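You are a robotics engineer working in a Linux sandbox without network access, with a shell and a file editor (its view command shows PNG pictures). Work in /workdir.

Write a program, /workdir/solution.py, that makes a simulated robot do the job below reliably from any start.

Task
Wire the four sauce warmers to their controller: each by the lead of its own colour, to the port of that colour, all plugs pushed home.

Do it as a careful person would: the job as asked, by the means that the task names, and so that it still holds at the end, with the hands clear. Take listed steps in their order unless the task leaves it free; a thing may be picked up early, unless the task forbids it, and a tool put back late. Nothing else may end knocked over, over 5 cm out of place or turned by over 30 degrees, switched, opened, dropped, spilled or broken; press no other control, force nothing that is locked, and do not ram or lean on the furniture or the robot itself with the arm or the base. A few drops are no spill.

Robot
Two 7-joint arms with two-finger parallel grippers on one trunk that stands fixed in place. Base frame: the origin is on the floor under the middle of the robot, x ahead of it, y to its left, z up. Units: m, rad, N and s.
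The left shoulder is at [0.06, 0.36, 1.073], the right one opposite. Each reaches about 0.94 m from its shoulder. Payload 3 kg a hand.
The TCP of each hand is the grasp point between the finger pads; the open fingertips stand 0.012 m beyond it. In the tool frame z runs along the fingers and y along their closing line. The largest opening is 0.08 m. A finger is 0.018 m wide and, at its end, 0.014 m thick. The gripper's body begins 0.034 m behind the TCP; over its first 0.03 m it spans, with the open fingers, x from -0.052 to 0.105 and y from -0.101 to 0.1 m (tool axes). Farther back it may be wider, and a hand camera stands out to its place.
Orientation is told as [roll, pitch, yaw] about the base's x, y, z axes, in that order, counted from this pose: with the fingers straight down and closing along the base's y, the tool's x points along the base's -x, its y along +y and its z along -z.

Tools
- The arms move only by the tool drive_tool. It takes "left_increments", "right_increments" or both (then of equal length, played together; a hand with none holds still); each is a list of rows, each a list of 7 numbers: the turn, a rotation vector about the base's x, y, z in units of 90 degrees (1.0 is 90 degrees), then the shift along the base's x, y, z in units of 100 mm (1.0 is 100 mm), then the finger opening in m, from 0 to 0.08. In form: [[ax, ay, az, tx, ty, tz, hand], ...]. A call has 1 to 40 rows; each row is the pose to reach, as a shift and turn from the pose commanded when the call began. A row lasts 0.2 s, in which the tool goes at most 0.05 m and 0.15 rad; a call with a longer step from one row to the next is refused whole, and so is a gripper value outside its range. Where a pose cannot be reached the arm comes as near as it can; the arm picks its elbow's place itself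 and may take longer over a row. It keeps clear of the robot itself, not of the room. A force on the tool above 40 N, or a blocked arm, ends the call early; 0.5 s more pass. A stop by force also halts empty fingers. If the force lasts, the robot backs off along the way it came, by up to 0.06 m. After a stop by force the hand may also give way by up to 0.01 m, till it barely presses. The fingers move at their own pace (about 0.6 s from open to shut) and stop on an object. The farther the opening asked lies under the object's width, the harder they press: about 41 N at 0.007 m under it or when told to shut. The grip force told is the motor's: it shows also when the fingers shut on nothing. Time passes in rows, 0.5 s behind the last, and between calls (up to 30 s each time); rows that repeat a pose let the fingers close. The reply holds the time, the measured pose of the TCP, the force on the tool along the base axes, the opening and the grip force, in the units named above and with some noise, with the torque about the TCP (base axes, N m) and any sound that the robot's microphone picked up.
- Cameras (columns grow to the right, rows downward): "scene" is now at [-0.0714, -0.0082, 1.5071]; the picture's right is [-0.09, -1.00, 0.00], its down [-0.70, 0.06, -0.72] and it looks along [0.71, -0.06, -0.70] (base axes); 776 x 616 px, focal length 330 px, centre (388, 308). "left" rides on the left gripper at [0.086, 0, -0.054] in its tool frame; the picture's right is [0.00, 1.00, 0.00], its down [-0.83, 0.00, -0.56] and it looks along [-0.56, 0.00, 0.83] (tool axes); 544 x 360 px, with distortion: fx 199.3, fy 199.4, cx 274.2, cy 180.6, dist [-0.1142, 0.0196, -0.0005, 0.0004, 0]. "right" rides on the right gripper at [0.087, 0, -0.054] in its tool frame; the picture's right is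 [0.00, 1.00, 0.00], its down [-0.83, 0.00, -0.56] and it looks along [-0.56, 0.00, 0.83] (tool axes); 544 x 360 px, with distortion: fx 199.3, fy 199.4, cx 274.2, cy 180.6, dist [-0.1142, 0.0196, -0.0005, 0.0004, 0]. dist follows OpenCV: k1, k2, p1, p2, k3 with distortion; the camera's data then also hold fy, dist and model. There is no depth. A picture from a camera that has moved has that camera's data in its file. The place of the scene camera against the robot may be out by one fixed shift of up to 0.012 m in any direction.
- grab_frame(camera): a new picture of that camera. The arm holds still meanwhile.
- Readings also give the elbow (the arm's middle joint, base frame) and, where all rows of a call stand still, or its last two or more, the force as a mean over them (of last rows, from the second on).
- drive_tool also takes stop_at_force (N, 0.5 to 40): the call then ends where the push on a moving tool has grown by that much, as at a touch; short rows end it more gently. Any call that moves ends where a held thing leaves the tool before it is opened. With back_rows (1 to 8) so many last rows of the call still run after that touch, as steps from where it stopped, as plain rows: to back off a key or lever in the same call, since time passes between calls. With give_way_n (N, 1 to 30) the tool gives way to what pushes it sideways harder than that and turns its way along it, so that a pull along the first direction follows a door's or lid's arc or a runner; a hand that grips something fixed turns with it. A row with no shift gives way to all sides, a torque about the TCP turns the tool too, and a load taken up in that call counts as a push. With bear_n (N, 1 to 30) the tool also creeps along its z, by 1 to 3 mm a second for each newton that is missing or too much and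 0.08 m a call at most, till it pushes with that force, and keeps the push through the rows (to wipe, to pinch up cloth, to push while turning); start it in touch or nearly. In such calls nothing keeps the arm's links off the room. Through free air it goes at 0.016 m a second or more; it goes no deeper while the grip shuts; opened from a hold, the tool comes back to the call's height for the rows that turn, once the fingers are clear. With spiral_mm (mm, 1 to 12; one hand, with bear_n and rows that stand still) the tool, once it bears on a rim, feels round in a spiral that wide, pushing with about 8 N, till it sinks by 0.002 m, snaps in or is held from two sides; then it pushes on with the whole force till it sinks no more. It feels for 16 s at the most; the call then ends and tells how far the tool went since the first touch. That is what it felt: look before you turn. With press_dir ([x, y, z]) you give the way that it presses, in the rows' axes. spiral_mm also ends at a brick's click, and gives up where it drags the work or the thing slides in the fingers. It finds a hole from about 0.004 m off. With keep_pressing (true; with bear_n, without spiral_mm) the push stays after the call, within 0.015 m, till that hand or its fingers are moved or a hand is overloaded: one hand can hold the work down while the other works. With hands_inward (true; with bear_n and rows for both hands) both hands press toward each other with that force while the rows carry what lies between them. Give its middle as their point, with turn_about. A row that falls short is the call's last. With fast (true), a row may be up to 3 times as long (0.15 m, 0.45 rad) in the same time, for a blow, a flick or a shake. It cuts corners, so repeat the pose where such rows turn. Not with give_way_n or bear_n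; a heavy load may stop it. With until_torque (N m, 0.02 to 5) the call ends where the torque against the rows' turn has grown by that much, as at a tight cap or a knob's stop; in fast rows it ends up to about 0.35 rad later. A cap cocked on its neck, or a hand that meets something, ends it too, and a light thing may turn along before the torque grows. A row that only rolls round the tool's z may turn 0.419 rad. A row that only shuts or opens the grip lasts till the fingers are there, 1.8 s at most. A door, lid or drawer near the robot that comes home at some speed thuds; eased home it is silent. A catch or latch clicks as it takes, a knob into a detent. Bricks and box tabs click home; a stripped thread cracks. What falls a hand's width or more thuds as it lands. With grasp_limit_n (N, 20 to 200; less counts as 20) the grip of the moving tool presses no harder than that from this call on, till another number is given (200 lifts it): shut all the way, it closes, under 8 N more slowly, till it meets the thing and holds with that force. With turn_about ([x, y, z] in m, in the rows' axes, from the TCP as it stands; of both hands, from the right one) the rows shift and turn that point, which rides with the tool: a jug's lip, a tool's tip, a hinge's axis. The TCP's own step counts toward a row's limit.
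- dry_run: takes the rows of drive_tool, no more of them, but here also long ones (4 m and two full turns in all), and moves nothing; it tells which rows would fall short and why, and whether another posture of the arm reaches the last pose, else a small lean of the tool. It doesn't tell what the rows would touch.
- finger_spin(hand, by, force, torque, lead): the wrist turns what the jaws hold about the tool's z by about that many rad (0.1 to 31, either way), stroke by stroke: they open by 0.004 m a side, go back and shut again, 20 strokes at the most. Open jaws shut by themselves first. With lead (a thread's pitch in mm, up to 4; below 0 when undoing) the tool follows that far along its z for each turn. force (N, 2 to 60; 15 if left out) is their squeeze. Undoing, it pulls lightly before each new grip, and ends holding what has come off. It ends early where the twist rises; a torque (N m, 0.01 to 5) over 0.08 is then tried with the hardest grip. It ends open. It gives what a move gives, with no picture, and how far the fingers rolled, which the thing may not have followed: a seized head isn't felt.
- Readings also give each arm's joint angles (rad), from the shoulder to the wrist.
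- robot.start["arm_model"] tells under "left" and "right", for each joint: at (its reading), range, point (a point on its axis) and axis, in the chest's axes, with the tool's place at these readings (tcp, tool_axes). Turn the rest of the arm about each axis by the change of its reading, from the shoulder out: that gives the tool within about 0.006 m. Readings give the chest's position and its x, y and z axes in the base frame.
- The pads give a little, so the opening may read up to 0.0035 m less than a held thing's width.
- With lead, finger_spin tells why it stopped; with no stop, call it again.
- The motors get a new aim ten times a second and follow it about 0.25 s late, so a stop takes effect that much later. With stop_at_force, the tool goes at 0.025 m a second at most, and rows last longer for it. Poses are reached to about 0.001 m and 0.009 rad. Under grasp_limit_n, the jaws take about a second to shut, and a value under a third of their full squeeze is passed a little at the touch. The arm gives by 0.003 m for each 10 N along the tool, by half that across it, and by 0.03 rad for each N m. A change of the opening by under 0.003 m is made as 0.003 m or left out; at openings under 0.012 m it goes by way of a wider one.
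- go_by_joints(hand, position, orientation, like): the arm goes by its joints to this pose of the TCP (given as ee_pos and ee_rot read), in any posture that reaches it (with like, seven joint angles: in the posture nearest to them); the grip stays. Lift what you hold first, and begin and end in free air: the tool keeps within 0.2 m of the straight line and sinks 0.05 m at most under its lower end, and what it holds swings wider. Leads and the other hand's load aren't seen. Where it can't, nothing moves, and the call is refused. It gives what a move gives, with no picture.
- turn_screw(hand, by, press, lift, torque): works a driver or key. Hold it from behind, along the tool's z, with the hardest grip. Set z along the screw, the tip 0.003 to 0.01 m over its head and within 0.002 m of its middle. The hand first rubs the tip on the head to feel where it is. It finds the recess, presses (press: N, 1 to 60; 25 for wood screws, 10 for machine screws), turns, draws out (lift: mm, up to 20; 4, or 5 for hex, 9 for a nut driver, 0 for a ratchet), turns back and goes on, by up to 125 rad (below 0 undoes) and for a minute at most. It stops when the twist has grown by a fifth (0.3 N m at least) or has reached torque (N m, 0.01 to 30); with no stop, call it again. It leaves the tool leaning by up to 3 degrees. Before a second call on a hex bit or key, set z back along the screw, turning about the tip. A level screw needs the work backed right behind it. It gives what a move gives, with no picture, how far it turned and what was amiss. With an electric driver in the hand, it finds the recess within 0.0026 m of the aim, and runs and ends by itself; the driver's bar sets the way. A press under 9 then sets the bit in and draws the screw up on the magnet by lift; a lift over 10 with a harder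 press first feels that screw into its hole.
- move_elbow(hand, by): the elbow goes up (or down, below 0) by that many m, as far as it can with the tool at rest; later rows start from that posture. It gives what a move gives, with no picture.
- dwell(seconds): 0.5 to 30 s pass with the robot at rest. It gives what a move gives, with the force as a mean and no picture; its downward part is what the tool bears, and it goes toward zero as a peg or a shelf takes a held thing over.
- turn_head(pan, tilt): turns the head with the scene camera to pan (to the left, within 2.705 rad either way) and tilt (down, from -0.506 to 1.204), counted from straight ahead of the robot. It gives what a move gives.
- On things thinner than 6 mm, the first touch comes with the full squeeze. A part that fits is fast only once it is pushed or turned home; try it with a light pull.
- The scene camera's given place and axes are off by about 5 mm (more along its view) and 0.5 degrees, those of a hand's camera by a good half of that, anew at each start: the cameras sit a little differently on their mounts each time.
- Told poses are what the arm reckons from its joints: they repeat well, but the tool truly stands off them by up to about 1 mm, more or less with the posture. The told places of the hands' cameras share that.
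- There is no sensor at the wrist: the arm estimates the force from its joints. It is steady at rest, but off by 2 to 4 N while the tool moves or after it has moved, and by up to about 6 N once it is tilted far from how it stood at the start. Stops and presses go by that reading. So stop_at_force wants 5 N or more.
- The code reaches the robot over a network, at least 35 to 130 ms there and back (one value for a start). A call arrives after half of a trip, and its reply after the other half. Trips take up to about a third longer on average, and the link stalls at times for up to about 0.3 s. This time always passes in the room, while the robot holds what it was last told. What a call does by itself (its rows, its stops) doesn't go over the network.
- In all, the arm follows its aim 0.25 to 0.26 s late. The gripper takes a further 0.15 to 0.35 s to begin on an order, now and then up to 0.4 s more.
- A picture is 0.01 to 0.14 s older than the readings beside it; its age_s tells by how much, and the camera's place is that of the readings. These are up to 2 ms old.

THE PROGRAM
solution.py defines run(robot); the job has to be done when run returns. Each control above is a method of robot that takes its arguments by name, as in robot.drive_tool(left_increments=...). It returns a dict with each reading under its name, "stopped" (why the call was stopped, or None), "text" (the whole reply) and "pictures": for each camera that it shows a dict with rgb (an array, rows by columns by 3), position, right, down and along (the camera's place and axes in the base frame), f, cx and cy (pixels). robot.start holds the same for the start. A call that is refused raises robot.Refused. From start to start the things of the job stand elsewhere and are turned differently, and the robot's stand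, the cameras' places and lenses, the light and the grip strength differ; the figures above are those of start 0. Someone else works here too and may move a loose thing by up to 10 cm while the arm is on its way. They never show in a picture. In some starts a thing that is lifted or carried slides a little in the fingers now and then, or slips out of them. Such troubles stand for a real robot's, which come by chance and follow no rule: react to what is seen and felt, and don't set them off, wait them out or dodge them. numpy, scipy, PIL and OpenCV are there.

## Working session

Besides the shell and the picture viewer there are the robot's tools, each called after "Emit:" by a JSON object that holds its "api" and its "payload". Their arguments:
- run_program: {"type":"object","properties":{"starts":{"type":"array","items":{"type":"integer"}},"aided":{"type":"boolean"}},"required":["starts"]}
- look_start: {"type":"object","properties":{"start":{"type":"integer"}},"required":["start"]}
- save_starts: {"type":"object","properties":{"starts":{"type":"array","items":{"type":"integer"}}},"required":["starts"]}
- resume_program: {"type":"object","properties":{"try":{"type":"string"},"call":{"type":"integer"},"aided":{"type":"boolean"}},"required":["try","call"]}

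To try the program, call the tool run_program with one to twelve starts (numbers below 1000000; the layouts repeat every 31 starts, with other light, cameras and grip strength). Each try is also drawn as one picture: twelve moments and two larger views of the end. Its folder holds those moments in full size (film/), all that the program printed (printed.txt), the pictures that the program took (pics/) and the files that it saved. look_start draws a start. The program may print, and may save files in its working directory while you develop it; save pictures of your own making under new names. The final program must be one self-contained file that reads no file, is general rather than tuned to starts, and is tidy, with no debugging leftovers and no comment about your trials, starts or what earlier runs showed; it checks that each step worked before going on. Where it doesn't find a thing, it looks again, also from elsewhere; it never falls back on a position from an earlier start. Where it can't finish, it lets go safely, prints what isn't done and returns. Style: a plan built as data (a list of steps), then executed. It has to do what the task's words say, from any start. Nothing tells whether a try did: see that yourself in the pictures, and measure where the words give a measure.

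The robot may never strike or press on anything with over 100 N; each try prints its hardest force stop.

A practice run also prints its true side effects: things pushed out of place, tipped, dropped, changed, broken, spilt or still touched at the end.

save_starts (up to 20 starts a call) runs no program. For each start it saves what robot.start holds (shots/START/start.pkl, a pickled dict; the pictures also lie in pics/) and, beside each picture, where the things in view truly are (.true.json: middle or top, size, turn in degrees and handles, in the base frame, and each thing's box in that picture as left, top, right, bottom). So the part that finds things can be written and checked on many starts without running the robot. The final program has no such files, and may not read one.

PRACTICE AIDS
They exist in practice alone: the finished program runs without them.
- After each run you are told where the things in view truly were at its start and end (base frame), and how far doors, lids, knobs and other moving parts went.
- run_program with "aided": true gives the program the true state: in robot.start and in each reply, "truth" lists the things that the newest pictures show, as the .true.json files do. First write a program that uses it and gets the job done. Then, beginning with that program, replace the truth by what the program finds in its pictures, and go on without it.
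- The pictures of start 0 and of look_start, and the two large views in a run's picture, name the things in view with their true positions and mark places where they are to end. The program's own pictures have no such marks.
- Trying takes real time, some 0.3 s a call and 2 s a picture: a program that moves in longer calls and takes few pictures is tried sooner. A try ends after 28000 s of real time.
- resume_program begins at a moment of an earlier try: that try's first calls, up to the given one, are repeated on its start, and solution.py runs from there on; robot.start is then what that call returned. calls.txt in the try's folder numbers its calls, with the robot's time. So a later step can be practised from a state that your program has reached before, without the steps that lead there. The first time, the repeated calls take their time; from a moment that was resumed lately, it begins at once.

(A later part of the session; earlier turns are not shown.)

```bash
cd /workdir/dev && cat p6_job.py
```

```text
# ---------------------------------------------------------------- the job

class Job:
    """The robot's skills. Each checks what it did and raises Trouble if it went wrong."""

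    def __init__(self, robot):
        self.arms = [Arm(robot, hand) for hand in HANDS]
        self.bench = Bench()
        self.tries = collections.Counter()      # of each means, since a plug was last picked up
        self.cleared = collections.Counter()    # tries at moving plugs out of the way of each socket
        self.relaid = collections.Counter()     # times that each socket's plug was laid down for a better hold
        self.pressed = collections.Counter()    # tries at pressing each socket's plug home
        self.watched = None                     # the point last looked at closely

    # -------- getting about

    def overhead(self, pose):
        return pose.at_height(max(pose.position[2], self.bench.table_z + TRAVEL_HEIGHT))

    def rise(self, arm):
        """Go straight up, clear of the boxes."""
        top = self.overhead(arm.pose)
        if top.position[2] > arm.pose.position[2] + 0.01:
            arm.haul(top) if arm.hold else arm.go(top, 0.025)

    def cross(self, arm, goal, opening=None):
        """Go with an empty hand to over a pose, above the boxes' heads."""
        self.rise(arm)
        if opening is not None:
            arm.asked_opening = opening
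        arm.go(self.overhead(goal))

    def travel(self, arm, goal, opening=None):
        """The same, with the other arm out of the way."""
        self.stand_clear(arm)
        self.cross(arm, goal, opening)

    def carry_to(self, arm, goal):
        """Bring the held plug over a pose, low down and round the fronts of the boxes."""
        bench, goal = self.bench, arm.unwound(goal)
        for back in np.arange(0.0, 0.2, 0.02):
            track = np.linspace(arm.pose.position, goal.shifted(-back).position, 20)[3:-2]
            track[:, 2] = bench.table_z
            if min(distance_from_box(box, track).min() for box in bench.boxes.values()) > 0.015:
                break
        for corner in [goal.shifted(-back), goal] if back else [goal]:
            for height in CARRY_HEIGHTS:
                first, last = (pose.at_height(bench.table_z + height) for pose in (arm.pose, corner))
                if bench.room(first.steps_to(last, 0.015), 2 * PLUG_HALF_WIDTH) > 0.009:
                    break
            note('carry', height, back)
            arm.haul(first)
            arm.haul(last)

    def descend(self, arm, goal):
        if np.linalg.norm(goal.position - arm.pose.position) > 0.003 and arm.feel(goal) > 0.004:
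            raise Trouble(f"the {arm.hand} hand met something on its way down")

    def park(self, arm):
        rest = Pose(self.bench.at_height((0.47, 0.42 * arm.side), 0.27), 0.0, 0.0)
        if np.linalg.norm(arm.pose.position - rest.position) > 0.02:
            self.cross(arm, rest)
            arm.straighten()

    def stand_clear(self, working=None):
        for arm in self.arms:
            if arm is not working:
                self.park(arm)

    # -------- looking

    def overlook(self, arm, shift=(0.0, 0.0, 0.0)):
        """Bring a hand high over its half of the table."""
        place = self.bench.at_height((0.6, 0.2), 0.24) + shift
        self.cross(arm, Pose(place * [1, arm.side, 1], 0.0, 0.0), 0.08)

    def calibrate(self):
        """Learn each hand camera's colour cast and its true place on the tool."""
        for arm in self.arms:
            for shift in VANTAGE_SHIFTS:
                self.overlook(arm, shift)
                arm.go(replace(arm.pose, tilt=-0.3))
                views = [arm.look()]
                arm.grip(0.035)
                views.append(arm.look())
                mount = calibrate_mount(views)
                if mount is not None:
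                    arm.eye.mount = mount
                    break
            self.overlook(arm)
            arm.eye.cast = measure_cast(arm.look(), self.bench.table_z)

    def survey(self, colour=None):
        """Find the boxes and the loose plugs; looks from elsewhere while any are missing."""
        bench, views, self.watched = self.bench, [], None
        for round_, shift in enumerate(VANTAGE_SHIFTS):
            for arm in sorted(self.arms, key=lambda arm: abs(arm.pose.position[1])):
                self.overlook(arm, shift)
                views.append(arm.look())
            for name in (CONTROLLER, *COLOURS):
                bench.update_box(name, views[-2:], (0.6, 1.05, -0.65, 0.65), 0.005)
            if len(bench.boxes) > len(COLOURS):
                bench.edge = bench.edge or find_table_edge(views, bench.table_z)
                bench.update_plugs(views)
                if colour is None or round_ > 0 or any(plug.colour == colour for plug in bench.loose):
                    return
        raise Trouble("not all the boxes were found")

    def feel_table(self):
        """Measure the table's height with a light touch on a bare spot."""
        bench = self.bench
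        middle = Plug(None, bench.boxes[CONTROLLER].origin - [0.12, 0, 0], 0.0)
        for place in bench.free_places(middle, lambda place: place.yaw == 0):
            pose = Pose(bench.at_height(place.origin, 0.0), 0.0)
            if bench.room([pose.shifted(up=0.014)], 0.0) > 0.015:
                arm = max(self.arms, key=lambda arm: arm.spare_reach(pose))
                self.travel(arm, pose, 0.0)
                arm.feel(pose, 6.0, 0.016)
                bench.table_z = np.clip(carry(arm.pose.place, finger_points(0.0))[:, 2].min(),
                                        BENCH_HEIGHT - 0.012, BENCH_HEIGHT + 0.012)
                return

    def look_closely(self, point):
        """Look straight down on the things round a point, unless that was just done."""
        if self.watched is None or np.linalg.norm(point - self.watched) > 0.06:
            pose = self.overhead(Pose(point, 0.0, 0.0).shifted(0.03))
            arm = max(self.arms, key=lambda arm: arm.spare_reach(pose))
            self.travel(arm, arm.within_reach(pose), 0.08)
            self.bench.update_near(arm.look(), point)
            self.watched = point

    def inspect(self, socket):
        """Look at a socket from near by and note whether its plug is home."""
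        bench = self.bench
        for _ in range(3):
            plug = bench.plug_at(socket)
            pose = Pose(bench.at_height(plug.origin, 0.125), plug.yaw, 0.1).shifted(-0.03)
            if bench.room([pose], 0.08) < 0.02:
                pose = self.overhead(pose)
            arm = min(self.serving(socket), key=lambda arm: np.linalg.norm(arm.pose.position - pose.position))
            self.travel(arm, pose, 0.08)
            self.descend(arm, pose)
            view = arm.look()
            if bench.update_box(socket.box, [view], around(plug.origin, 0.13)):
                gap = measure_seat([view], bench.boxes[socket.box], socket.colour)
                note('seat', socket, gap, socket in bench.felt_home)
                allowed = 0.0055 if socket in bench.felt_home else 0.0025
                (bench.filled.discard if gap is None else bench.filled.add)(socket)
                (bench.home.add if gap is not None and gap < allowed else bench.home.discard)(socket)
                return
            self.survey()
        raise Trouble(f"{socket} isn't in sight")

    # -------- taking hold

    def cheapest(self, options, preferred):
        """Of (cost, pose, detail) options the best that an arm can reach, as (cost, arm, pose, detail)."""
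        ranked = [(cost + (arm not in preferred) + 10 * max(0.0, 0.03 - arm.spare_reach(pose)), arm, pose, detail)
                  for (cost, pose, detail), arm in itertools.product(options, self.arms)
                  if min(arm.spare_reach(pose), arm.spare_reach(self.overhead(pose))) > 0.003]
        out_of_reach = set()
        for option in sorted(ranked, key=lambda option: option[0]):
            _, arm, pose, _ = option
            posture = arm, round(wrap(pose.yaw) / 0.5), pose.tilt
            if posture not in out_of_reach:
                self.stand_clear(arm)
                if arm.can_follow([self.overhead(pose), pose]):
                    return option
                out_of_reach.add(posture)
        return None

    def take(self, plug, takers):
        """Pick up a plug and return the arm. One that can't be had yet is worked into the open instead."""
        bench, tries = self.bench, self.tries
        self.look_closely(plug.origin)
        near = [other for other in bench.loose
                if other.colour == plug.colour and np.linalg.norm(other.origin - plug.origin) < 0.025]
        if not near:
            raise Trouble(f"the {plug.colour} plug isn't where it seemed to be")
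        plug = near[0]
        penalties = {kind: 2.0 * tries[kind] for kind in ("direct", "sliding")}
        choice = self.cheapest([(cost, grasp.pose(plug), grasp) for cost, grasp in bench.grasps_for(plug, penalties)], takers)
        note('take', plug, *((choice[0], choice[1].hand, choice[3]) if choice else ()))
        if choice and choice[0] < 3.8 + 2 * tries["towing"] + 2 * tries["raking"]:
            _, arm, _, grasp = choice
            tries[grasp.kind] += 1
            self.pick_up(arm, plug, grasp)
            tries.clear()
            return arm
        tries["direct"] = tries["sliding"] = 0
        by_a_box = min(distance_from_box(box, plug.origin) for box in bench.boxes.values()) < 0.07
        if by_a_box and tries["raking"] <= tries["towing"]:
            tries["raking"] += 1
            self.rake(plug)
        else:
            tries["towing"] += 1
            self.tow(trace_lead(bench.views, plug, 0.2, bench.table_z), plug.origin, PLUG_TAIL)
        return None

    def pick_up(self, arm, plug, grasp):
        """Take a plug by the sides of its body."""
        bench = self.bench
        hover = grasp.pose(plug).shifted(up=0.04)
        self.travel(arm, hover, grasp.opening)
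        self.descend(arm, hover)
        seen, agreeing = fit_plug([bench.views[-1], arm.look()], plug, [0.003, 0.003, 0.002, 0.15, 0.08])
        note('hover', seen, agreeing)
        if agreeing < 0.4 or np.linalg.norm((seen.origin - plug.origin)[:2]) > 0.006:
            raise Trouble(f"the {plug.colour} plug isn't where it was")
        raised = max(0.0, seen.origin[2] - bench.table_z - PLUG_HALF_WIDTH - 0.0015)
        plug = replace(seen, origin=bench.at_height(seen.origin, PLUG_HALF_WIDTH + raised))
        entry = grasp.entry_pose(plug)
        arm.haul(entry.shifted(up=0.04)) if grasp.entry else arm.go(entry.shifted(up=0.025), 0.01)
        if arm.feel(entry, enough=0.006) > 0.006:
            raise Trouble(f"the fingers met something beside the {plug.colour} plug")
        if grasp.entry:
            arm.feel(grasp.pose(plug).at_height(arm.pose.position[2] + 0.0005))
        arm.grip(0.0)
        if not 0.0105 < arm.opening < 0.0135:
            note('opening', arm.opening)
            arm.grip(grasp.opening)
            raise Trouble(f"the fingers didn't shut on the {plug.colour} plug")
        offset = turned("ZX", [arm.pose.yaw, arm.pose.roll]).T @ (plug.origin - arm.pose.position)
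        arm.hold = Hold(plug.colour, offset * [1, 0, 1], grasp.tilt, grasp.backward, sure=not grasp.entry)
        note('hold', arm.hold.offset * 1000, arm.opening)
        bench.loose = bench.others(plug)
        bench.views = [view.without([plug_corners(plug)]) for view in bench.views]
        if grasp.entry:
            arm.haul(entry.at_height(arm.pose.position[2] + 0.003))

    def put_down(self, arm, takers, course=(), margin=0.03):
        """Lay the held plug on a free place off a lead's course, a margin within the reach of a taker."""
        bench, hold = self.bench, arm.hold

        def in_reach(place):
            return (arm.spare_reach(hold.pose(place)) > 0.01
                    and max(taker.spare_reach(Grasp().pose(place)) for taker in takers) > margin)

        for place in bench.free_places(hold.plug(arm.pose), in_reach, course):
            pose = hold.pose(place)
            if (bench.room([pose, Grasp().pose(place)], FINGER_GAP) > 0.008
                    and bench.room_from_loose([pose, Grasp().pose(place)], FINGER_GAP, place) > 0.005):
                note('put', place, bench.exposure(place, course), bench.clutter(place))
                self.carry_to(arm, pose)
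                if arm.feel(pose, 6.0, 0.006) > 0.015:
                    raise Trouble(f"the {hold.colour} plug didn't get down to the table")
                return self.let_go(arm)
        raise Trouble(f"there is no free place for the {hold.colour} plug")

    def let_go(self, arm):
        arm.grip(FINGER_GAP)
        arm.hold = None
        arm.go(arm.pose.shifted(up=0.03), 0.01)

    def tow(self, spots, end, beyond):
        """Pinch a lead at one of its spots and draw it along the table, so that its plug comes into the open.

        The spots lead back to the end, where the plug lies or the lead leaves the table;
        beyond is the length of lead from the first spot on.
        """
        bench = self.bench
        choice = self.cheapest(bench.pinches_for(spots), self.arms)
        if choice is None:
            raise Trouble("there is no room to pinch the lead")
        _, arm, pose, index = choice
        goals = bench.tow_goals(pose.shifted(up=0.012), end, beyond + TRACE_STEP * index, spots[0].colour)
        goal = next((goal for goal in goals if arm.spare_reach(goal) > 0.01), None)
        note('tow', choice[0], arm.hand, pose, index, goal)
        if goal is None:
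            raise Trouble(f"there is no room to draw the {spots[0].colour} lead out")
        self.travel(arm, pose, FINGER_GAP)
        if arm.feel(pose, 6.0, 0.003) > 0.005:
            raise Trouble(f"the fingers met something beside the {spots[0].colour} lead")
        arm.grip(0.0)
        note('pinched', arm.opening)
        try:
            arm.haul(arm.pose.at_height(goal.position[2]))
            arm.haul(goal)
            arm.feel(goal.shifted(up=-0.008))
        finally:
            self.let_go(arm)

    def rake(self, plug):
        """Draw a plug a little toward the robot with shut fingers."""
        pose = self.bench.rake_for(plug)
        arm = max(self.arms, key=lambda arm: arm.spare_reach(pose))
        note('rake', pose, self.bench.room([pose], 0.0))
        if self.bench.room([pose], 0.0) < 0:
            raise Trouble(f"there is no room behind the {plug.colour} plug")
        self.travel(arm, pose, 0.0)
        if arm.feel(pose, enough=0.006) > 0.006:
            raise Trouble(f"the fingers didn't get behind the {plug.colour} plug")
        arm.feel(arm.pose.shifted(-0.035), 10.0)
        arm.go(arm.pose.shifted(0.004), 0.01)

    # -------- plugging in

    def serving(self, socket):
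        """The arms that reach a socket."""
        pose = plain_hold(socket.colour).pose(self.bench.plug_at(socket))
        arms = sorted(self.arms, key=lambda arm: -arm.spare_reach(pose))
        return arms[:1] + [arm for arm in arms[1:] if arm.spare_reach(pose) > 0.015]

    def fits(self, arm, socket):
        """Whether the arm can plug in as it holds the plug now."""
        hold = arm.hold
        if hold.backward or not hold.sure or arm not in self.serving(socket):
            return False
        room, roll, _ = self.bench.approach_for(socket, hold)
        best_room, best_roll, _ = self.bench.approach_for(socket, plain_hold(hold.colour))
        return (room > min(0.002, best_room - 0.002) and abs(roll) < abs(best_roll) + 0.25
                and arm.spare_reach(hold.pose(self.bench.plug_at(socket), roll)) > 0.005)

    def line_up(self, arm, socket):
        """Bring the held plug in front of a socket, measuring both on the way. Returns the roll."""
        bench = self.bench
        for _ in range(4):
            _, roll, gap = bench.approach_for(socket, arm.hold)
            aim = bench.plug_at(socket, gap)
            pose = arm.hold.pose(aim, roll).shifted(up=0.055)
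            self.carry_to(arm, pose)
            self.descend(arm, pose)
            view = arm.look().without([plug_corners(arm.hold.plug(arm.pose))])
            if not bench.update_box(socket.box, [view]):
                note('box not seen from 55')
                self.rise(arm)
                bench.update_box(socket.box, [arm.look()], around(bench.boxes[socket.box].origin, 0.13))
            elif np.linalg.norm(bench.plug_at(socket, gap).origin - aim.origin) < 0.008:
                bench.update_boxes_near(view, aim.origin)
                self.descend(arm, arm.hold.pose(bench.plug_at(socket, gap), roll))
                self.check_hold(arm)
                return roll
        raise Trouble(f"{socket} isn't in sight")

    def check_hold(self, arm):
        """See how the plug sits in the fingers now."""
        hold = arm.hold
        slip = measure_slip(arm.look(), hold)
        note('slip', slip, arm.opening)
        if slip is None or abs(slip) > 0.006 or arm.opening < 0.009:
            raise Trouble(f"the {hold.colour} plug isn't properly in the fingers")
        arm.hold = replace(hold, offset=hold.offset + UP * (slip - np.clip(slip / 2, -0.0007, 0.0007)))

    def twists(self, arm, hold, socket):
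        """How far the hand has room to roll about the plug in a socket, one way and the other."""
        def has_room(angle):
            pose = hold.pose(self.bench.plug_at(socket), arm.pose.roll + angle)
            return self.bench.room([pose], 2 * PLUG_HALF_WIDTH, socket) > 0.0 and arm.spare_reach(pose) > 0.0

        low, high = (max([angles[0], *itertools.takewhile(has_room, angles)], key=abs)
                     for angles in np.outer([-TWIST, TWIST], np.arange(1, 9) / 8))
        low = max(low, min(-TWIST / 2, high - TWIST))
        return low, min(high, low + TWIST)

    def push(self, arm, hold, socket, depth, firmly):
        """Work a plug into a socket from a depth, giving way sideways. Tells whether the pin went in.

        Twisted to and fro, the pin slides in under less force than would shift the box.
        """
        axes = turned("z", self.bench.plug_at(socket).yaw)
        start, idle = arm.pose.position - depth * axes[:, 0], arm.force
        twists = self.twists(arm, hold, socket)
        note('   twists', np.array(twists) * 100)
        force, stalls, since_snap = np.zeros(3), 0, 0
        self.bench.felt_home.discard(socket)
        for _ in range(24):
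            at_rim = depth < 0.002
            wanted = 8.0 if at_rim and not firmly else 11.0 + 2 * stalls
            shift = axes @ [np.clip((wanted + force[0]) / STIFFNESS, 0.0, 0.002),
                            *(force[1:] - np.clip(force[1:], -2.5, 2.5)) / (2 * STIFFNESS)]
            pressing = force[0] < -4 or not at_rim
            reply = arm.twist(hold, shift, twists) if pressing else arm.nudge(shift)
            progress = (arm.pose.position - start) @ axes[:, 0] - depth
            depth, force = depth + progress, (arm.force - idle) @ axes
            stalls = stalls + 1 if pressing and progress < 0.0004 else 0
            since_snap += "snap" in reply["text"] or since_snap > 0
            note('   push %.1f' % (depth * 1000), force, 'snap' if 'snap' in reply["text"] else '', '%.1f' % (1000 * (arm.pose.position - start)[2]))
            if reply["stopped"] or since_snap > 2 or stalls > (1 if at_rim else 3) or depth > PIN_LENGTH + 0.007:
                break
        if since_snap:
            self.bench.felt_home.add(socket)
        if not reply["stopped"]:
            arm.nudge(axes[:, 0] * min(force[0], 0.0) / STIFFNESS)
        return depth > 0.002 or since_snap > 0

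    def plug_in(self, arm, socket):
        """Push the held plug home, trying a little higher and lower if it meets the rim."""
        bench = self.bench
        roll = self.line_up(arm, socket)
        aim = bench.plug_at(socket, PIN_LENGTH + 0.003)
        for up, firmly in ((0.0, False), (-0.003, False), (0.003, False), (0.0, True), (-0.006, False), (0.006, False)):
            pose = arm.hold.pose(aim, roll).shifted(up=up)
            arm.go(pose.shifted(-0.002).at_height(arm.pose.position[2]), 0.004)
            arm.go(pose, 0.003)
            depth = (arm.pose.position - pose.position) @ heading(aim.yaw) - 0.003
            note('probe', up, turned('z', -aim.yaw) @ (arm.pose.position - pose.position) * 1000)
            if self.push(arm, arm.hold, socket, depth, firmly):
                self.let_go(arm)
                bench.filled.add(socket)
                return self.inspect(socket)
        arm.go(arm.pose.shifted(-0.008), 0.004)
        raise Trouble(f"the plug doesn't go into {socket}")

    def press_home(self, socket):
        """Take hold of a plug that stands out of its socket, and push it in."""
        bench, arm, hold = self.bench, self.serving(socket)[0], plain_hold(socket.colour)
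        self.pressed[socket] += 1
        _, roll, _ = bench.approach_for(socket, hold)
        pose = hold.pose(bench.plug_at(socket, 0.005), roll)
        self.travel(arm, pose, FINGER_GAP)
        self.descend(arm, pose)
        arm.grip(0.0)
        if arm.opening > 0.009:
            self.push(arm, hold, socket, PIN_LENGTH - 0.005, True)
        self.let_go(arm)
        self.inspect(socket)

    # -------- deciding what to do next

    def fetch(self, socket):
        """Do one thing that brings a plug of its colour nearer to a socket."""
        bench = self.bench
        self.survey(socket.colour)
        for rough in bench.plugs_for(socket):
            self.look_closely(rough.origin)
            if bench.plugs_for(socket):
                break
        else:
            return self.retrieve(socket)
        plug = bench.plugs_for(socket)[0]
        blockers = bench.in_the_way(socket, plug)
        note('fetch', socket, *bench.plugs_for(socket), '| way', *blockers)
        if blockers and self.cleared[socket] < 4:
            self.cleared[socket] += 1
            takers = self.serving(socket.partner) if blockers[0].colour == socket.colour else self.arms
            arm = self.take(blockers[0], self.arms)
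            if arm:
                self.put_down(arm, takers, bench.course(socket, plug))
            return
        arm = self.take(plug, self.serving(socket))
        if arm and self.fits(arm, socket):
            self.plug_in(arm, socket)
        elif arm:
            self.relaid[socket] += 1
            self.put_down(arm, self.serving(socket), margin=0.03 * min(self.relaid[socket], 3))

    def retrieve(self, socket):
        """Bring a plug that isn't seen back into view, by its lead."""
        bench = self.bench

        def trace():
            spots = trace_lead(bench.views, bench.plug_at(socket.partner), LEAD_LENGTH - 0.03, bench.table_z)
            spots = itertools.takewhile(lambda spot: bench.from_edge(spot.origin) > 0, spots)
            return [replace(spot, yaw=wrap(spot.yaw + math.pi)) for spot in spots][::-1]

        if socket.partner in bench.filled and len(trace()) > 10:
            self.look_closely(trace()[10].origin)
            spots = trace()
            if bench.plugs_for(socket):
                return
            if spots:
                return self.tow(spots, spots[0].origin, LEAD_LENGTH + PLUG_TAIL - TRACE_STEP * len(spots))
        raise Trouble(f"found no loose {socket.colour} plug")

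    def recover(self):
        """Free the hands after trouble."""
        for arm in self.arms:
            if arm.hold and arm.opening > 0.009:
                with contextlib.suppress(Trouble):
                    self.put_down(arm, self.arms)
            if arm.hold and arm.opening > 0.009:
                with contextlib.suppress(Trouble):
                    arm.feel(arm.pose.at_height(self.bench.table_z + 0.016), 6.0)
            if arm.hold:
                self.let_go(arm)

    def connect(self, socket):
        """Get a plug of its colour home in a socket."""
        bench = self.bench
        self.tries.clear()
        for _ in range(12):
            if socket in bench.home or socket in bench.filled and self.pressed[socket] >= 3:
                break
            try:
                self.press_home(socket) if socket in bench.filled else self.fetch(socket)
            except Trouble as trouble:
                note('TROUBLE', socket, trouble)
                self.recover()
        if socket not in bench.home:
            raise Trouble(f"no plug is home in {socket}")


LEAD_ORDER = "green", "blue", "yellow", "red"


def wiring_plan(job):
    """The steps: lead by lead both its sockets; after that each socket once more, checked."""
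    sockets = [socket for colour in LEAD_ORDER for socket in job.bench.sockets_for(colour)]
    return ([(job.connect, socket) for socket in sockets]
            + [step for socket in sockets for step in ((job.inspect, socket), (job.connect, socket))])


def execute(plan):
    for action, *arguments in plan:
        try:
            note('STEP', action.__name__, *arguments)
            action(*arguments)
        except Trouble as trouble:
            print("Trouble:", trouble)


def run(robot):
    job = Job(robot)
    execute([(job.calibrate,), (job.survey,), (job.feel_table,)])
    note('table', job.bench.table_z)
    execute(wiring_plan(job))
    execute([(job.stand_clear,)])
    print("home:", len(job.bench.home))
```

```bash
cd /workdir/dev && cat p2_plugs.py && cat x_log.py x_tail.py build.sh t_replay.py t_common.py
```

```text
# ---------------------------------------------------------------- plugs

@dataclass
class Plug:
    """A plug. Its origin is the middle of its body; x points along the pin."""
    colour: str
    origin: np.ndarray
    yaw: float
    pitch: float = 0.0

    @property
    def place(self):
        return place_of([*self.origin, self.yaw, self.pitch])


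def plug_outline(view, place, colour):
    """Those edges of a plug's rounded body that bound it in a view."""
    half = np.array([PLUG_HALF_LENGTH, PLUG_HALF_WIDTH, PLUG_HALF_WIDTH]) - PLUG_ROUNDING
    camera = carry(np.linalg.inv(place), view.camera[:3, 3])
    lead = grid(np.linspace(-0.04, -PLUG_HALF_LENGTH, 14), [0], [0]) - camera
    edges = Edges()
    for axis, signs in itertools.product(range(3), grid([1, -1], [1, -1])):
        corner = np.insert(signs, axis, 0)
        if np.sum((corner * camera > half)[corner != 0]) != 1:
            continue
        along = np.eye(3)[axis]
        for share in np.linspace(-0.9, 0.9, 9 if axis == 0 else 5):
            point = half * (corner + share * along)
            ray = (point - camera) / np.linalg.norm(point - camera)
            out = np.cross(along, ray)
            out *= np.sign(out @ corner) / np.linalg.norm(out)
            if np.linalg.norm(np.cross(lead, ray), axis=1).min() > 0.0022:
                edges.add(point + PLUG_ROUNDING * out, along, -out, colour)
    return edges


def fit_plug(views, plug, doubt, reaches=(4, 3, 2), masked=True):
    """Refine a plug on its outline. Returns it and the share of the outline that agrees."""
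    state, agreeing = fit_edges(views, lambda view, place: plug_outline(view, place, plug.colour),
                                [*plug.origin, plug.yaw, plug.pitch], doubt, reaches, 18, masked)
    return Plug(plug.colour, state[:3], *state[3:]), agreeing


def plug_pattern(colour):
    """A body of the colour, wider than a lead, with the lead going on at one end only."""
    def points(xs, ys):
        return colour, grid(xs, ys, [PLUG_HALF_WIDTH])

    body = [points([-0.01, -0.003, 0.003, 0.01], [y]) for y in (-0.0045, 0.0, 0.0045)]
    beside = colour, grid([-0.02, -0.007, 0.007, 0.02], [-0.014, 0.014], [PLUG_HALF_WIDTH])

    def score(right, middle, left, off_body, tail, nose):
        filled = np.minimum(np.minimum(right, left), middle)
        return filled * (0.8 + 0.4 * (tail - nose)) - 0.6 * off_body

    return body + [beside, points([-0.019, -0.023, -0.027], [0.0]), points([0.019, 0.023, 0.027], [0.0])], score


def lead_end(view, plug):
    """Above zero where the picture shows the lead at the plug's tail, below where at its pin."""
    shown = []
    for way in (-1, 1):
        fan = grid(way * np.array([0.020, 0.023, 0.026, 0.030, 0.035, 0.04]), np.linspace(-1, 1, 7), [0.0])
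        fan[:, 1] *= 0.35 * (np.abs(fan[:, 0]) - 0.016)
        fan[:, 2] = -0.1 * (np.abs(fan[:, 0]) - 0.02)
        value, _ = view.look_up(plug.colour + " lead", carry(plug.place, fan))
        shown.append(value.reshape(-1, 7).max(1).mean())
    return shown[0] - shown[1]


def find_plugs(views, colour, area, table_z):
    """The plugs of a colour that lie on the table in an area, the surest first."""
    groups, score = plug_pattern(colour)
    matches = match_on_table(views, groups, score, area, 0.002, np.radians(np.arange(0, 360, 15)), table_z)
    fits = []
    for match, place, yaw in peaks(*matches, 0.008, 0.4, 8):
        rough = Plug(colour, place + PLUG_HALF_WIDTH * UP, yaw)
        seeing = [view for view in views if view.look_up(colour, rough.origin[None])[1][0]]
        if seeing:
            view = min(seeing, key=lambda view: np.linalg.norm(view.camera[:3, 3] - place))
            plug, agreeing = fit_plug([view], rough, [0.005, 0.005, 0.0003, 0.3, 0.01])
            if lead_end(view, plug) < 0:
                plug = replace(plug, yaw=wrap(plug.yaw + math.pi))
            if agreeing > 0.5:
                fits.append((match + agreeing, plug))
    found = []
    for _, plug in sorted(fits, key=lambda fit: -fit[0]):
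        if all(distance_from_plug(other, plug.origin) > 0.004 for other in found):
            found.append(plug)
    return found


def measure_slip(view, hold):
    """How much higher than thought a plug sits in the fingers; None if it isn't seen there.

    The camera looks at the plug's rear, which is wide down to its lower edge and thin below.
    """
    view = view.seen_from(Pose(np.zeros(3), 0.0, hold.tilt).place)
    step = 0.00025
    heights = np.arange(0.016, -0.02, -step)
    rear = grid([-PLUG_HALF_LENGTH], np.arange(-0.009, 0.0091, 0.0005), heights) + hold.offset
    width = 0.0005 * view.look_up(hold.colour, rear)[0].reshape(-1, len(heights)).sum(0)
    body = ramp(width, 0.0075, 0.0115)
    score, row = max((body[row - 24:row].mean() - 0.5 * body[row:row + 12].mean(), row)
                     for row in range(24, len(heights) - 12))
    edge = heights[row - 8] - step * body[row - 8:row + 8].sum()
    return edge + PLUG_HALF_WIDTH - PLUG_ROUNDING if score > 0.7 else None


def measure_seat(views, box, colour):
    """How far the plug of a colour stands out of its socket on a box; None if there is none."""
    views = [view.seen_from(np.linalg.inv(box.place) @ view.tool) for view in views]
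    y = box.offsets()[box.colours.index(colour)]
    fits = [fit_plug(views, Plug(colour, np.array([-PLUG_HALF_LENGTH - gap, y, 0.0]), 0.0),
                     [0.003, 0.0007, 0.0003, 0.04, 0.04], (3, 2)) for gap in (0.0, 0.004, 0.008)]
    plug, agreeing = max(fits, key=lambda fit: fit[1])
    return -plug.origin[0] - PLUG_HALF_LENGTH if agreeing > 0.5 else None


def seen_leads(views, colours, points):
    """How plainly the nearest view shows a lead of these colours at each point, 0 to 1."""
    shown = np.zeros(points.shape[:-1])
    middle = points.reshape(-1, 3).mean(0)
    for view in sorted(views, key=lambda view: -np.linalg.norm(view.camera[:3, 3] - middle)):
        pixels = view.project(points)
        value = np.max([sample(view.maps[colour + " lead"], pixels) for colour in colours], axis=0)
        shown = np.where(sample(view.clear, pixels) > 0.99, value, shown)
    return shown


def trace_lead(views, plug, length, table_z):
    """Follow a lead from a plug's tail. Returns spots on it, each heading back to the plug."""
    ahead = np.arange(0.002, 0.03, 0.002)
    point = plug.origin - PLUG_TAIL * heading(plug.yaw)
    yaw, spots, lost = plug.yaw, [], 0
    while len(spots) * TRACE_STEP < length and lost < 7:
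        point[2] = max(table_z + LEAD_RADIUS, point[2] - 0.35 * TRACE_STEP)
        turns, bends = grid(np.linspace(-0.4, 0.4, 9), np.linspace(-36, 36, 9)).T
        yaws = yaw + turns[:, None] + bends[:, None] * ahead
        arcs = point - 0.002 * np.cumsum(np.stack([np.cos(yaws), np.sin(yaws), 0 * yaws], -1), axis=1)
        shown = seen_leads(views, [plug.colour], arcs)
        best = np.argmax(shown.mean(1) - 0.25 * np.abs(turns) - 0.002 * np.abs(bends))
        point, yaw = arcs[best, 1], yaws[best, 1]
        lost = 0 if shown[best, 1] > 0.3 else lost + 1
        spots.append(Plug(plug.colour, point.copy(), yaw))
    return spots[:len(spots) - lost]


def find_table_edge(views, table_z):
    """Two points on the near edge of the table, which is lighter than the floor."""
    def contrast(ends):
        line = np.linspace([ends[0], -0.35, table_z], [ends[1], 0.35, table_z], 60)
        steps = []
        for view in views:
            (top, on), (floor, off) = (view.look_up("light", line + [x, 0, 0]) for x in (0.004, -0.004))
            steps.extend(np.clip(top - floor, -0.3, 0.3)[on & off])
        return np.sum(steps)

    guesses = grid(np.arange(0.42, 0.62, 0.004), np.arange(-0.04, 0.041, 0.005)) @ [[1, 1], [-1, 1]]
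    right, left = max(guesses, key=contrast)
    return np.array([right, -0.35, table_z]), np.array([left, 0.35, table_z])


# ---- dev only
import pickle, time
_LOG = open('log.txt', 'a')
np.set_printoptions(precision=4, suppress=True, linewidth=200)
def log(*a): print(*a, file=_LOG, flush=True)
class Spy:
    def __init__(s, r): s.r = r; s.start = r.start; s.Refused = r.Refused; s.n = 0; s.calls = 0; s.truth = r.start.get('truth'); s.last = dict(r.start); s.tag = ''
    def __getattr__(s, name):
        def call(**kw):
            t = time.time(); rep = getattr(s.r, name)(**kw); s.calls += 1
            s.truth = rep.get('truth', s.truth)
            if name == 'grab_frame':
                s.n += 1; pickle.dump({**s.last, **rep, 'cam': kw['camera']}, open(f'p{s.n:03d}_{s.tag}_{kw["camera"]}.pkl', 'wb'))
                log(f'  #{s.calls} pic {s.n} {kw["camera"]}')
            elif name == 'dry_run': log(f'  #{s.calls} dry', [(k, str(rep[k])[:150]) for k in rep if 'short' in k], '%.1fs' % (time.time() - t))
            else:
                s.last.update(rep)
                for h in HANDS:
                    if h + '_increments' in kw or kw.get('hand') == h:
                        extra = [l for l in rep['text'].split('\n') if 'joints allow' not in l and not l.startswith(('left_', 'right_', 'clock', 'chest', 'head', 'truth'))]
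                        log(f"  #{s.calls} [{rep['clock']:.1f} {time.time()-t:.0f}s] {h[0]}{len(kw.get(h+'_increments',[]))}", rep[h+'_ee_pos'], rep[h+'_ee_rot'], 'F', rep[h+'_wrist_force'], 'op', rep[h+'_opening'], {k: v for k, v in kw.items() if 'incr' not in k} or '', rep['stopped'] or '', extra or '')
            return rep
        return call
def tplugs(spy, c): return [np.array(t['centre']) for t in spy.truth or [] if t['name'] == c + ' plug']
MAX_TROUBLES, MAX_CLOCK = 4, 1200
class Abort(Exception): pass
def _fmt(a):
    if isinstance(a, Plug): return f"{a.colour}{np.round(a.origin*1000,1)} y{math.degrees(a.yaw):.0f} p{math.degrees(a.pitch):.1f}"
    if isinstance(a, Box): return f"{np.round(a.origin*1000,1)} y{math.degrees(a.yaw):.1f}"
    if isinstance(a, Pose): return f"P{np.round(a.position*1000)} y{math.degrees(a.yaw):.0f} t{a.tilt:.2f} r{a.roll:.2f}"
    if isinstance(a, Grasp): return f"G(a{a.along*1000:.0f} u{a.turn:.2f} t{a.tilt:.2f} r{a.roll:.2f} c{a.clearance*1000:.0f} e{a.entry*1000:.0f})"
    if isinstance(a, np.ndarray): return str(np.round(a, 1))
    if isinstance(a, float): return f"{a:.4f}"
    return str(a)
def note(*a):
    log(*map(_fmt, a), '@%d p%d' % (_SPY.calls, _SPY.n) if not a[0].startswith('  ') else '')
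    if a[0] == 'TROUBLE':
        _SPY.troubles += 1
        if _SPY.troubles > MAX_TROUBLES: raise Abort('troubles')
    if a[0] in ('fetch', 'STEP') and _SPY.last['clock'] > MAX_CLOCK: raise Abort('clock')
    if _SPY.truth:
        for x in a:
            if isinstance(x, Plug) and x.origin[2] > .5 and a[0] in ('hover',):
                P = tplugs(_SPY, x.colour)
                if P: log('      err', np.round((x.origin - min(P, key=lambda p: np.linalg.norm(p - x.origin))) * 1000, 1)); break
_run = run
def run(robot):
    global _SPY
    _SPY = Spy(robot); _SPY.troubles = 0
    try: _run(_SPY)
    except Abort as e: print('abort', e)
    except Exception:
        import traceback; log(traceback.format_exc()); print(traceback.format_exc()[-400:])
#!/bin/bash
cd /workdir/dev
P="p0_head.py p1_vision.py p2_plugs.py p3_space.py p4_arm.py p5_bench.py p6_job.py"
if [ "$1" = final ]; then cat $P | grep -v '^ *note(' > ../solution.py; else cat $P x_log.py x_tail.py $2 > ../solution.py; fi
cd ..; python3 -m py_compile solution.py; python3 -m pyflakes solution.py 2>/dev/null; wc -l solution.py
# rebuild a Bench from a run's pictures
from t_common import *
for _f in ('p4_arm','p5_bench'): exec(compile(open(f'/workdir/dev/{_f}.py').read(),_f,'exec'))
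def note(*a): pass
def G(a): return f"G(a{a.along*1000:.0f} u{a.turn:.2f} t{a.tilt:.2f} r{a.roll:.2f} c{a.clearance*1000:.0f} s{a.entry*1000:.0f})"
def PL(p): return f"{p.colour}{np.round(p.origin[:2]*1000)} y{math.degrees(p.yaw):.0f}"
def pic(run,n): return rd(glob.glob(f'/workdir/runs/{run}/p{n:03d}_*')[0])
def view_of(run,n): return mkview(pic(run,n),eyes_of('/workdir/runs/'+run))
def bench_of(run,ns,filled=()):
    b=Bench(); V=[view_of(run,n) for n in ns]; s=int(run.split('start')[1])%31
    b.boxes=full_layout(s)[0]
    for n in (CONTROLLER,*COLOURS): b.update_box(n,V,(.6,1.05,-.65,.65))
    b.filled={Socket(*f) for f in filled}; b.edge=find_table_edge(V,.74); b.update_plugs(V)
    return b
import sys,pickle,glob,time,json; sys.path.insert(0,'/workdir/dev')
for _f in ('p0_head','p1_vision','p2_plugs','p3_space'):
    try: exec(compile(open(f'/workdir/dev/{_f}.py').read(),_f,'exec'))
    except FileNotFoundError: pass
from mont import mont
A=np.array
np.set_printoptions(precision=1,suppress=True,linewidth=200)
STARTS=[0,1,3,5,7,10,13,17,20,23,28,29]
def rd(f): return pickle.load(open(f,'rb'))
def mkview(d,eyes): return View(d['pictures'][d['cam']],eyes[d['cam']],d[d['cam']+'_opening'])
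def session(s):
    st=rd(f'/workdir/shots/{s}/start.pkl'); eyes={h:Eye(st,h) for h in HANDS}
    D={f.split('/')[-1][:-4]:rd(f) for f in sorted(glob.glob(f'/workdir/runs/009_start{s}/p0*.pkl'))}
    for h in HANDS:
        ov=[d for k,d in D.items() if 'over' in k and d['cam']==h][0]
        eyes[h].cast=measure_cast(mkview(ov,eyes),.74)
        m=calibrate_mount([mkview(d,eyes) for k,d in D.items() if '_cal_' in k and d['cam']==h][:2])
        if m is None: print('cal failed',s,h)
        else: eyes[h].mount=m
    T={}
    for d in list(D.values())[::-1]:
        for t in d['truth']: T[t['name'] if 'plug' not in t['name'] else (t['name'],round(t['centre'][0]*50),round(t['centre'][1]*50))]=t
    return eyes,D,T
NAMES={'red':'gravy warmer','yellow':'curry warmer','green':'pesto warmer','blue':'cream warmer','controller':'warmer controller'}
def truebox(t):
    a=math.radians(t['yaw']+90); c=A(t['centre'])-heading(a)*t['size'][1]/2; c[2]=.7742; return c,a

def layout(s):
    T={}
    for f in glob.glob(f'/workdir/shots/{s}/pics/*.true.json'):
        j=json.load(open(f)); j=j if isinstance(j,list) else j.get('things',j)
        for t in j: T[(t['name'],tuple(t['centre']))]=t
    T=list(T.values()); boxes={}; plugs=[]
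    for c,n in NAMES.items():
        for t in T:
            if t['name']==n: boxes[c]=Box((c,) if c!='controller' else ('yellow','red','blue','green'),*truebox(t))
    for c in COLOURS:
        P=[A(t['centre']) for t in T if t['name']==c+' plug']; L=[A(t['centre']) for t in T if t['name']==c+' lead']
        if len(P)==2:
            d=P[0]-P[1]; n=A([d[1],-d[0],0]); n*=np.sign(n@(P[0]-L[0]))
            plugs+=[Plug(c,p,math.atan2(n[1],n[0])) for p in sorted(P,key=lambda p:p[0])]
    return boxes,plugs
def eyes_of(f):
    import os
    E={}
    for h,(a,b,c) in rd((f if os.path.isdir(f) else os.path.dirname(f))+'/eyes.pkl').items():
        e=Eye.__new__(Eye); e.told_mount,e.mount,e.cast=a,b,c; E[h]=e
    return E
def full_layout(s):
    B,P=rd('/workdir/dev/layouts.pkl')[s]
    return {c:Box(*b) for c,b in B.items()},[Plug(*p) for p in P]
BGR={'red':(220,40,40),'yellow':(220,170,0),'green':(30,150,60),'blue':(40,80,230),'controller':(60,60,60)}
def draw_layout(boxes,plugs,sc=330,cable=True):
    im=np.full((int(.58*sc),int(1.12*sc),3),235,np.uint8)
    px=lambda p:np.round(np.stack([(.56-A(p)[...,1])*sc,(1.04-A(p)[...,0])*sc],-1)*16).astype(np.int32)
    for c,b in boxes.items():
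        d,w=WARMER_SIZE if b.is_warmer else CONTROLLER_SIZE
        cv2.fillPoly(im,[px(carry(b.place,[[0,-w/2,0],[0,w/2,0],[d,w/2,0],[d,-w/2,0]]))],tuple(int(.5*k+110) for k in BGR[c]),cv2.LINE_AA,4)
    for p in plugs:
        cv2.fillPoly(im,[px(carry(p.place,[[-.0135,-.0065,0],[-.0135,.0065,0],[.0135,.0065,0],[.0235,0,0],[.0135,-.0065,0]]))],BGR[p.colour],cv2.LINE_AA,4)
        if cable: cv2.polylines(im,[px(carry(p.place,[[0,0,0],[-.27,0,0]]))],False,BGR[p.colour],1,cv2.LINE_AA,4)
    cv2.rectangle(im,(0,0),(im.shape[1]-1,im.shape[0]-1),(0,0,0))
    return im
```

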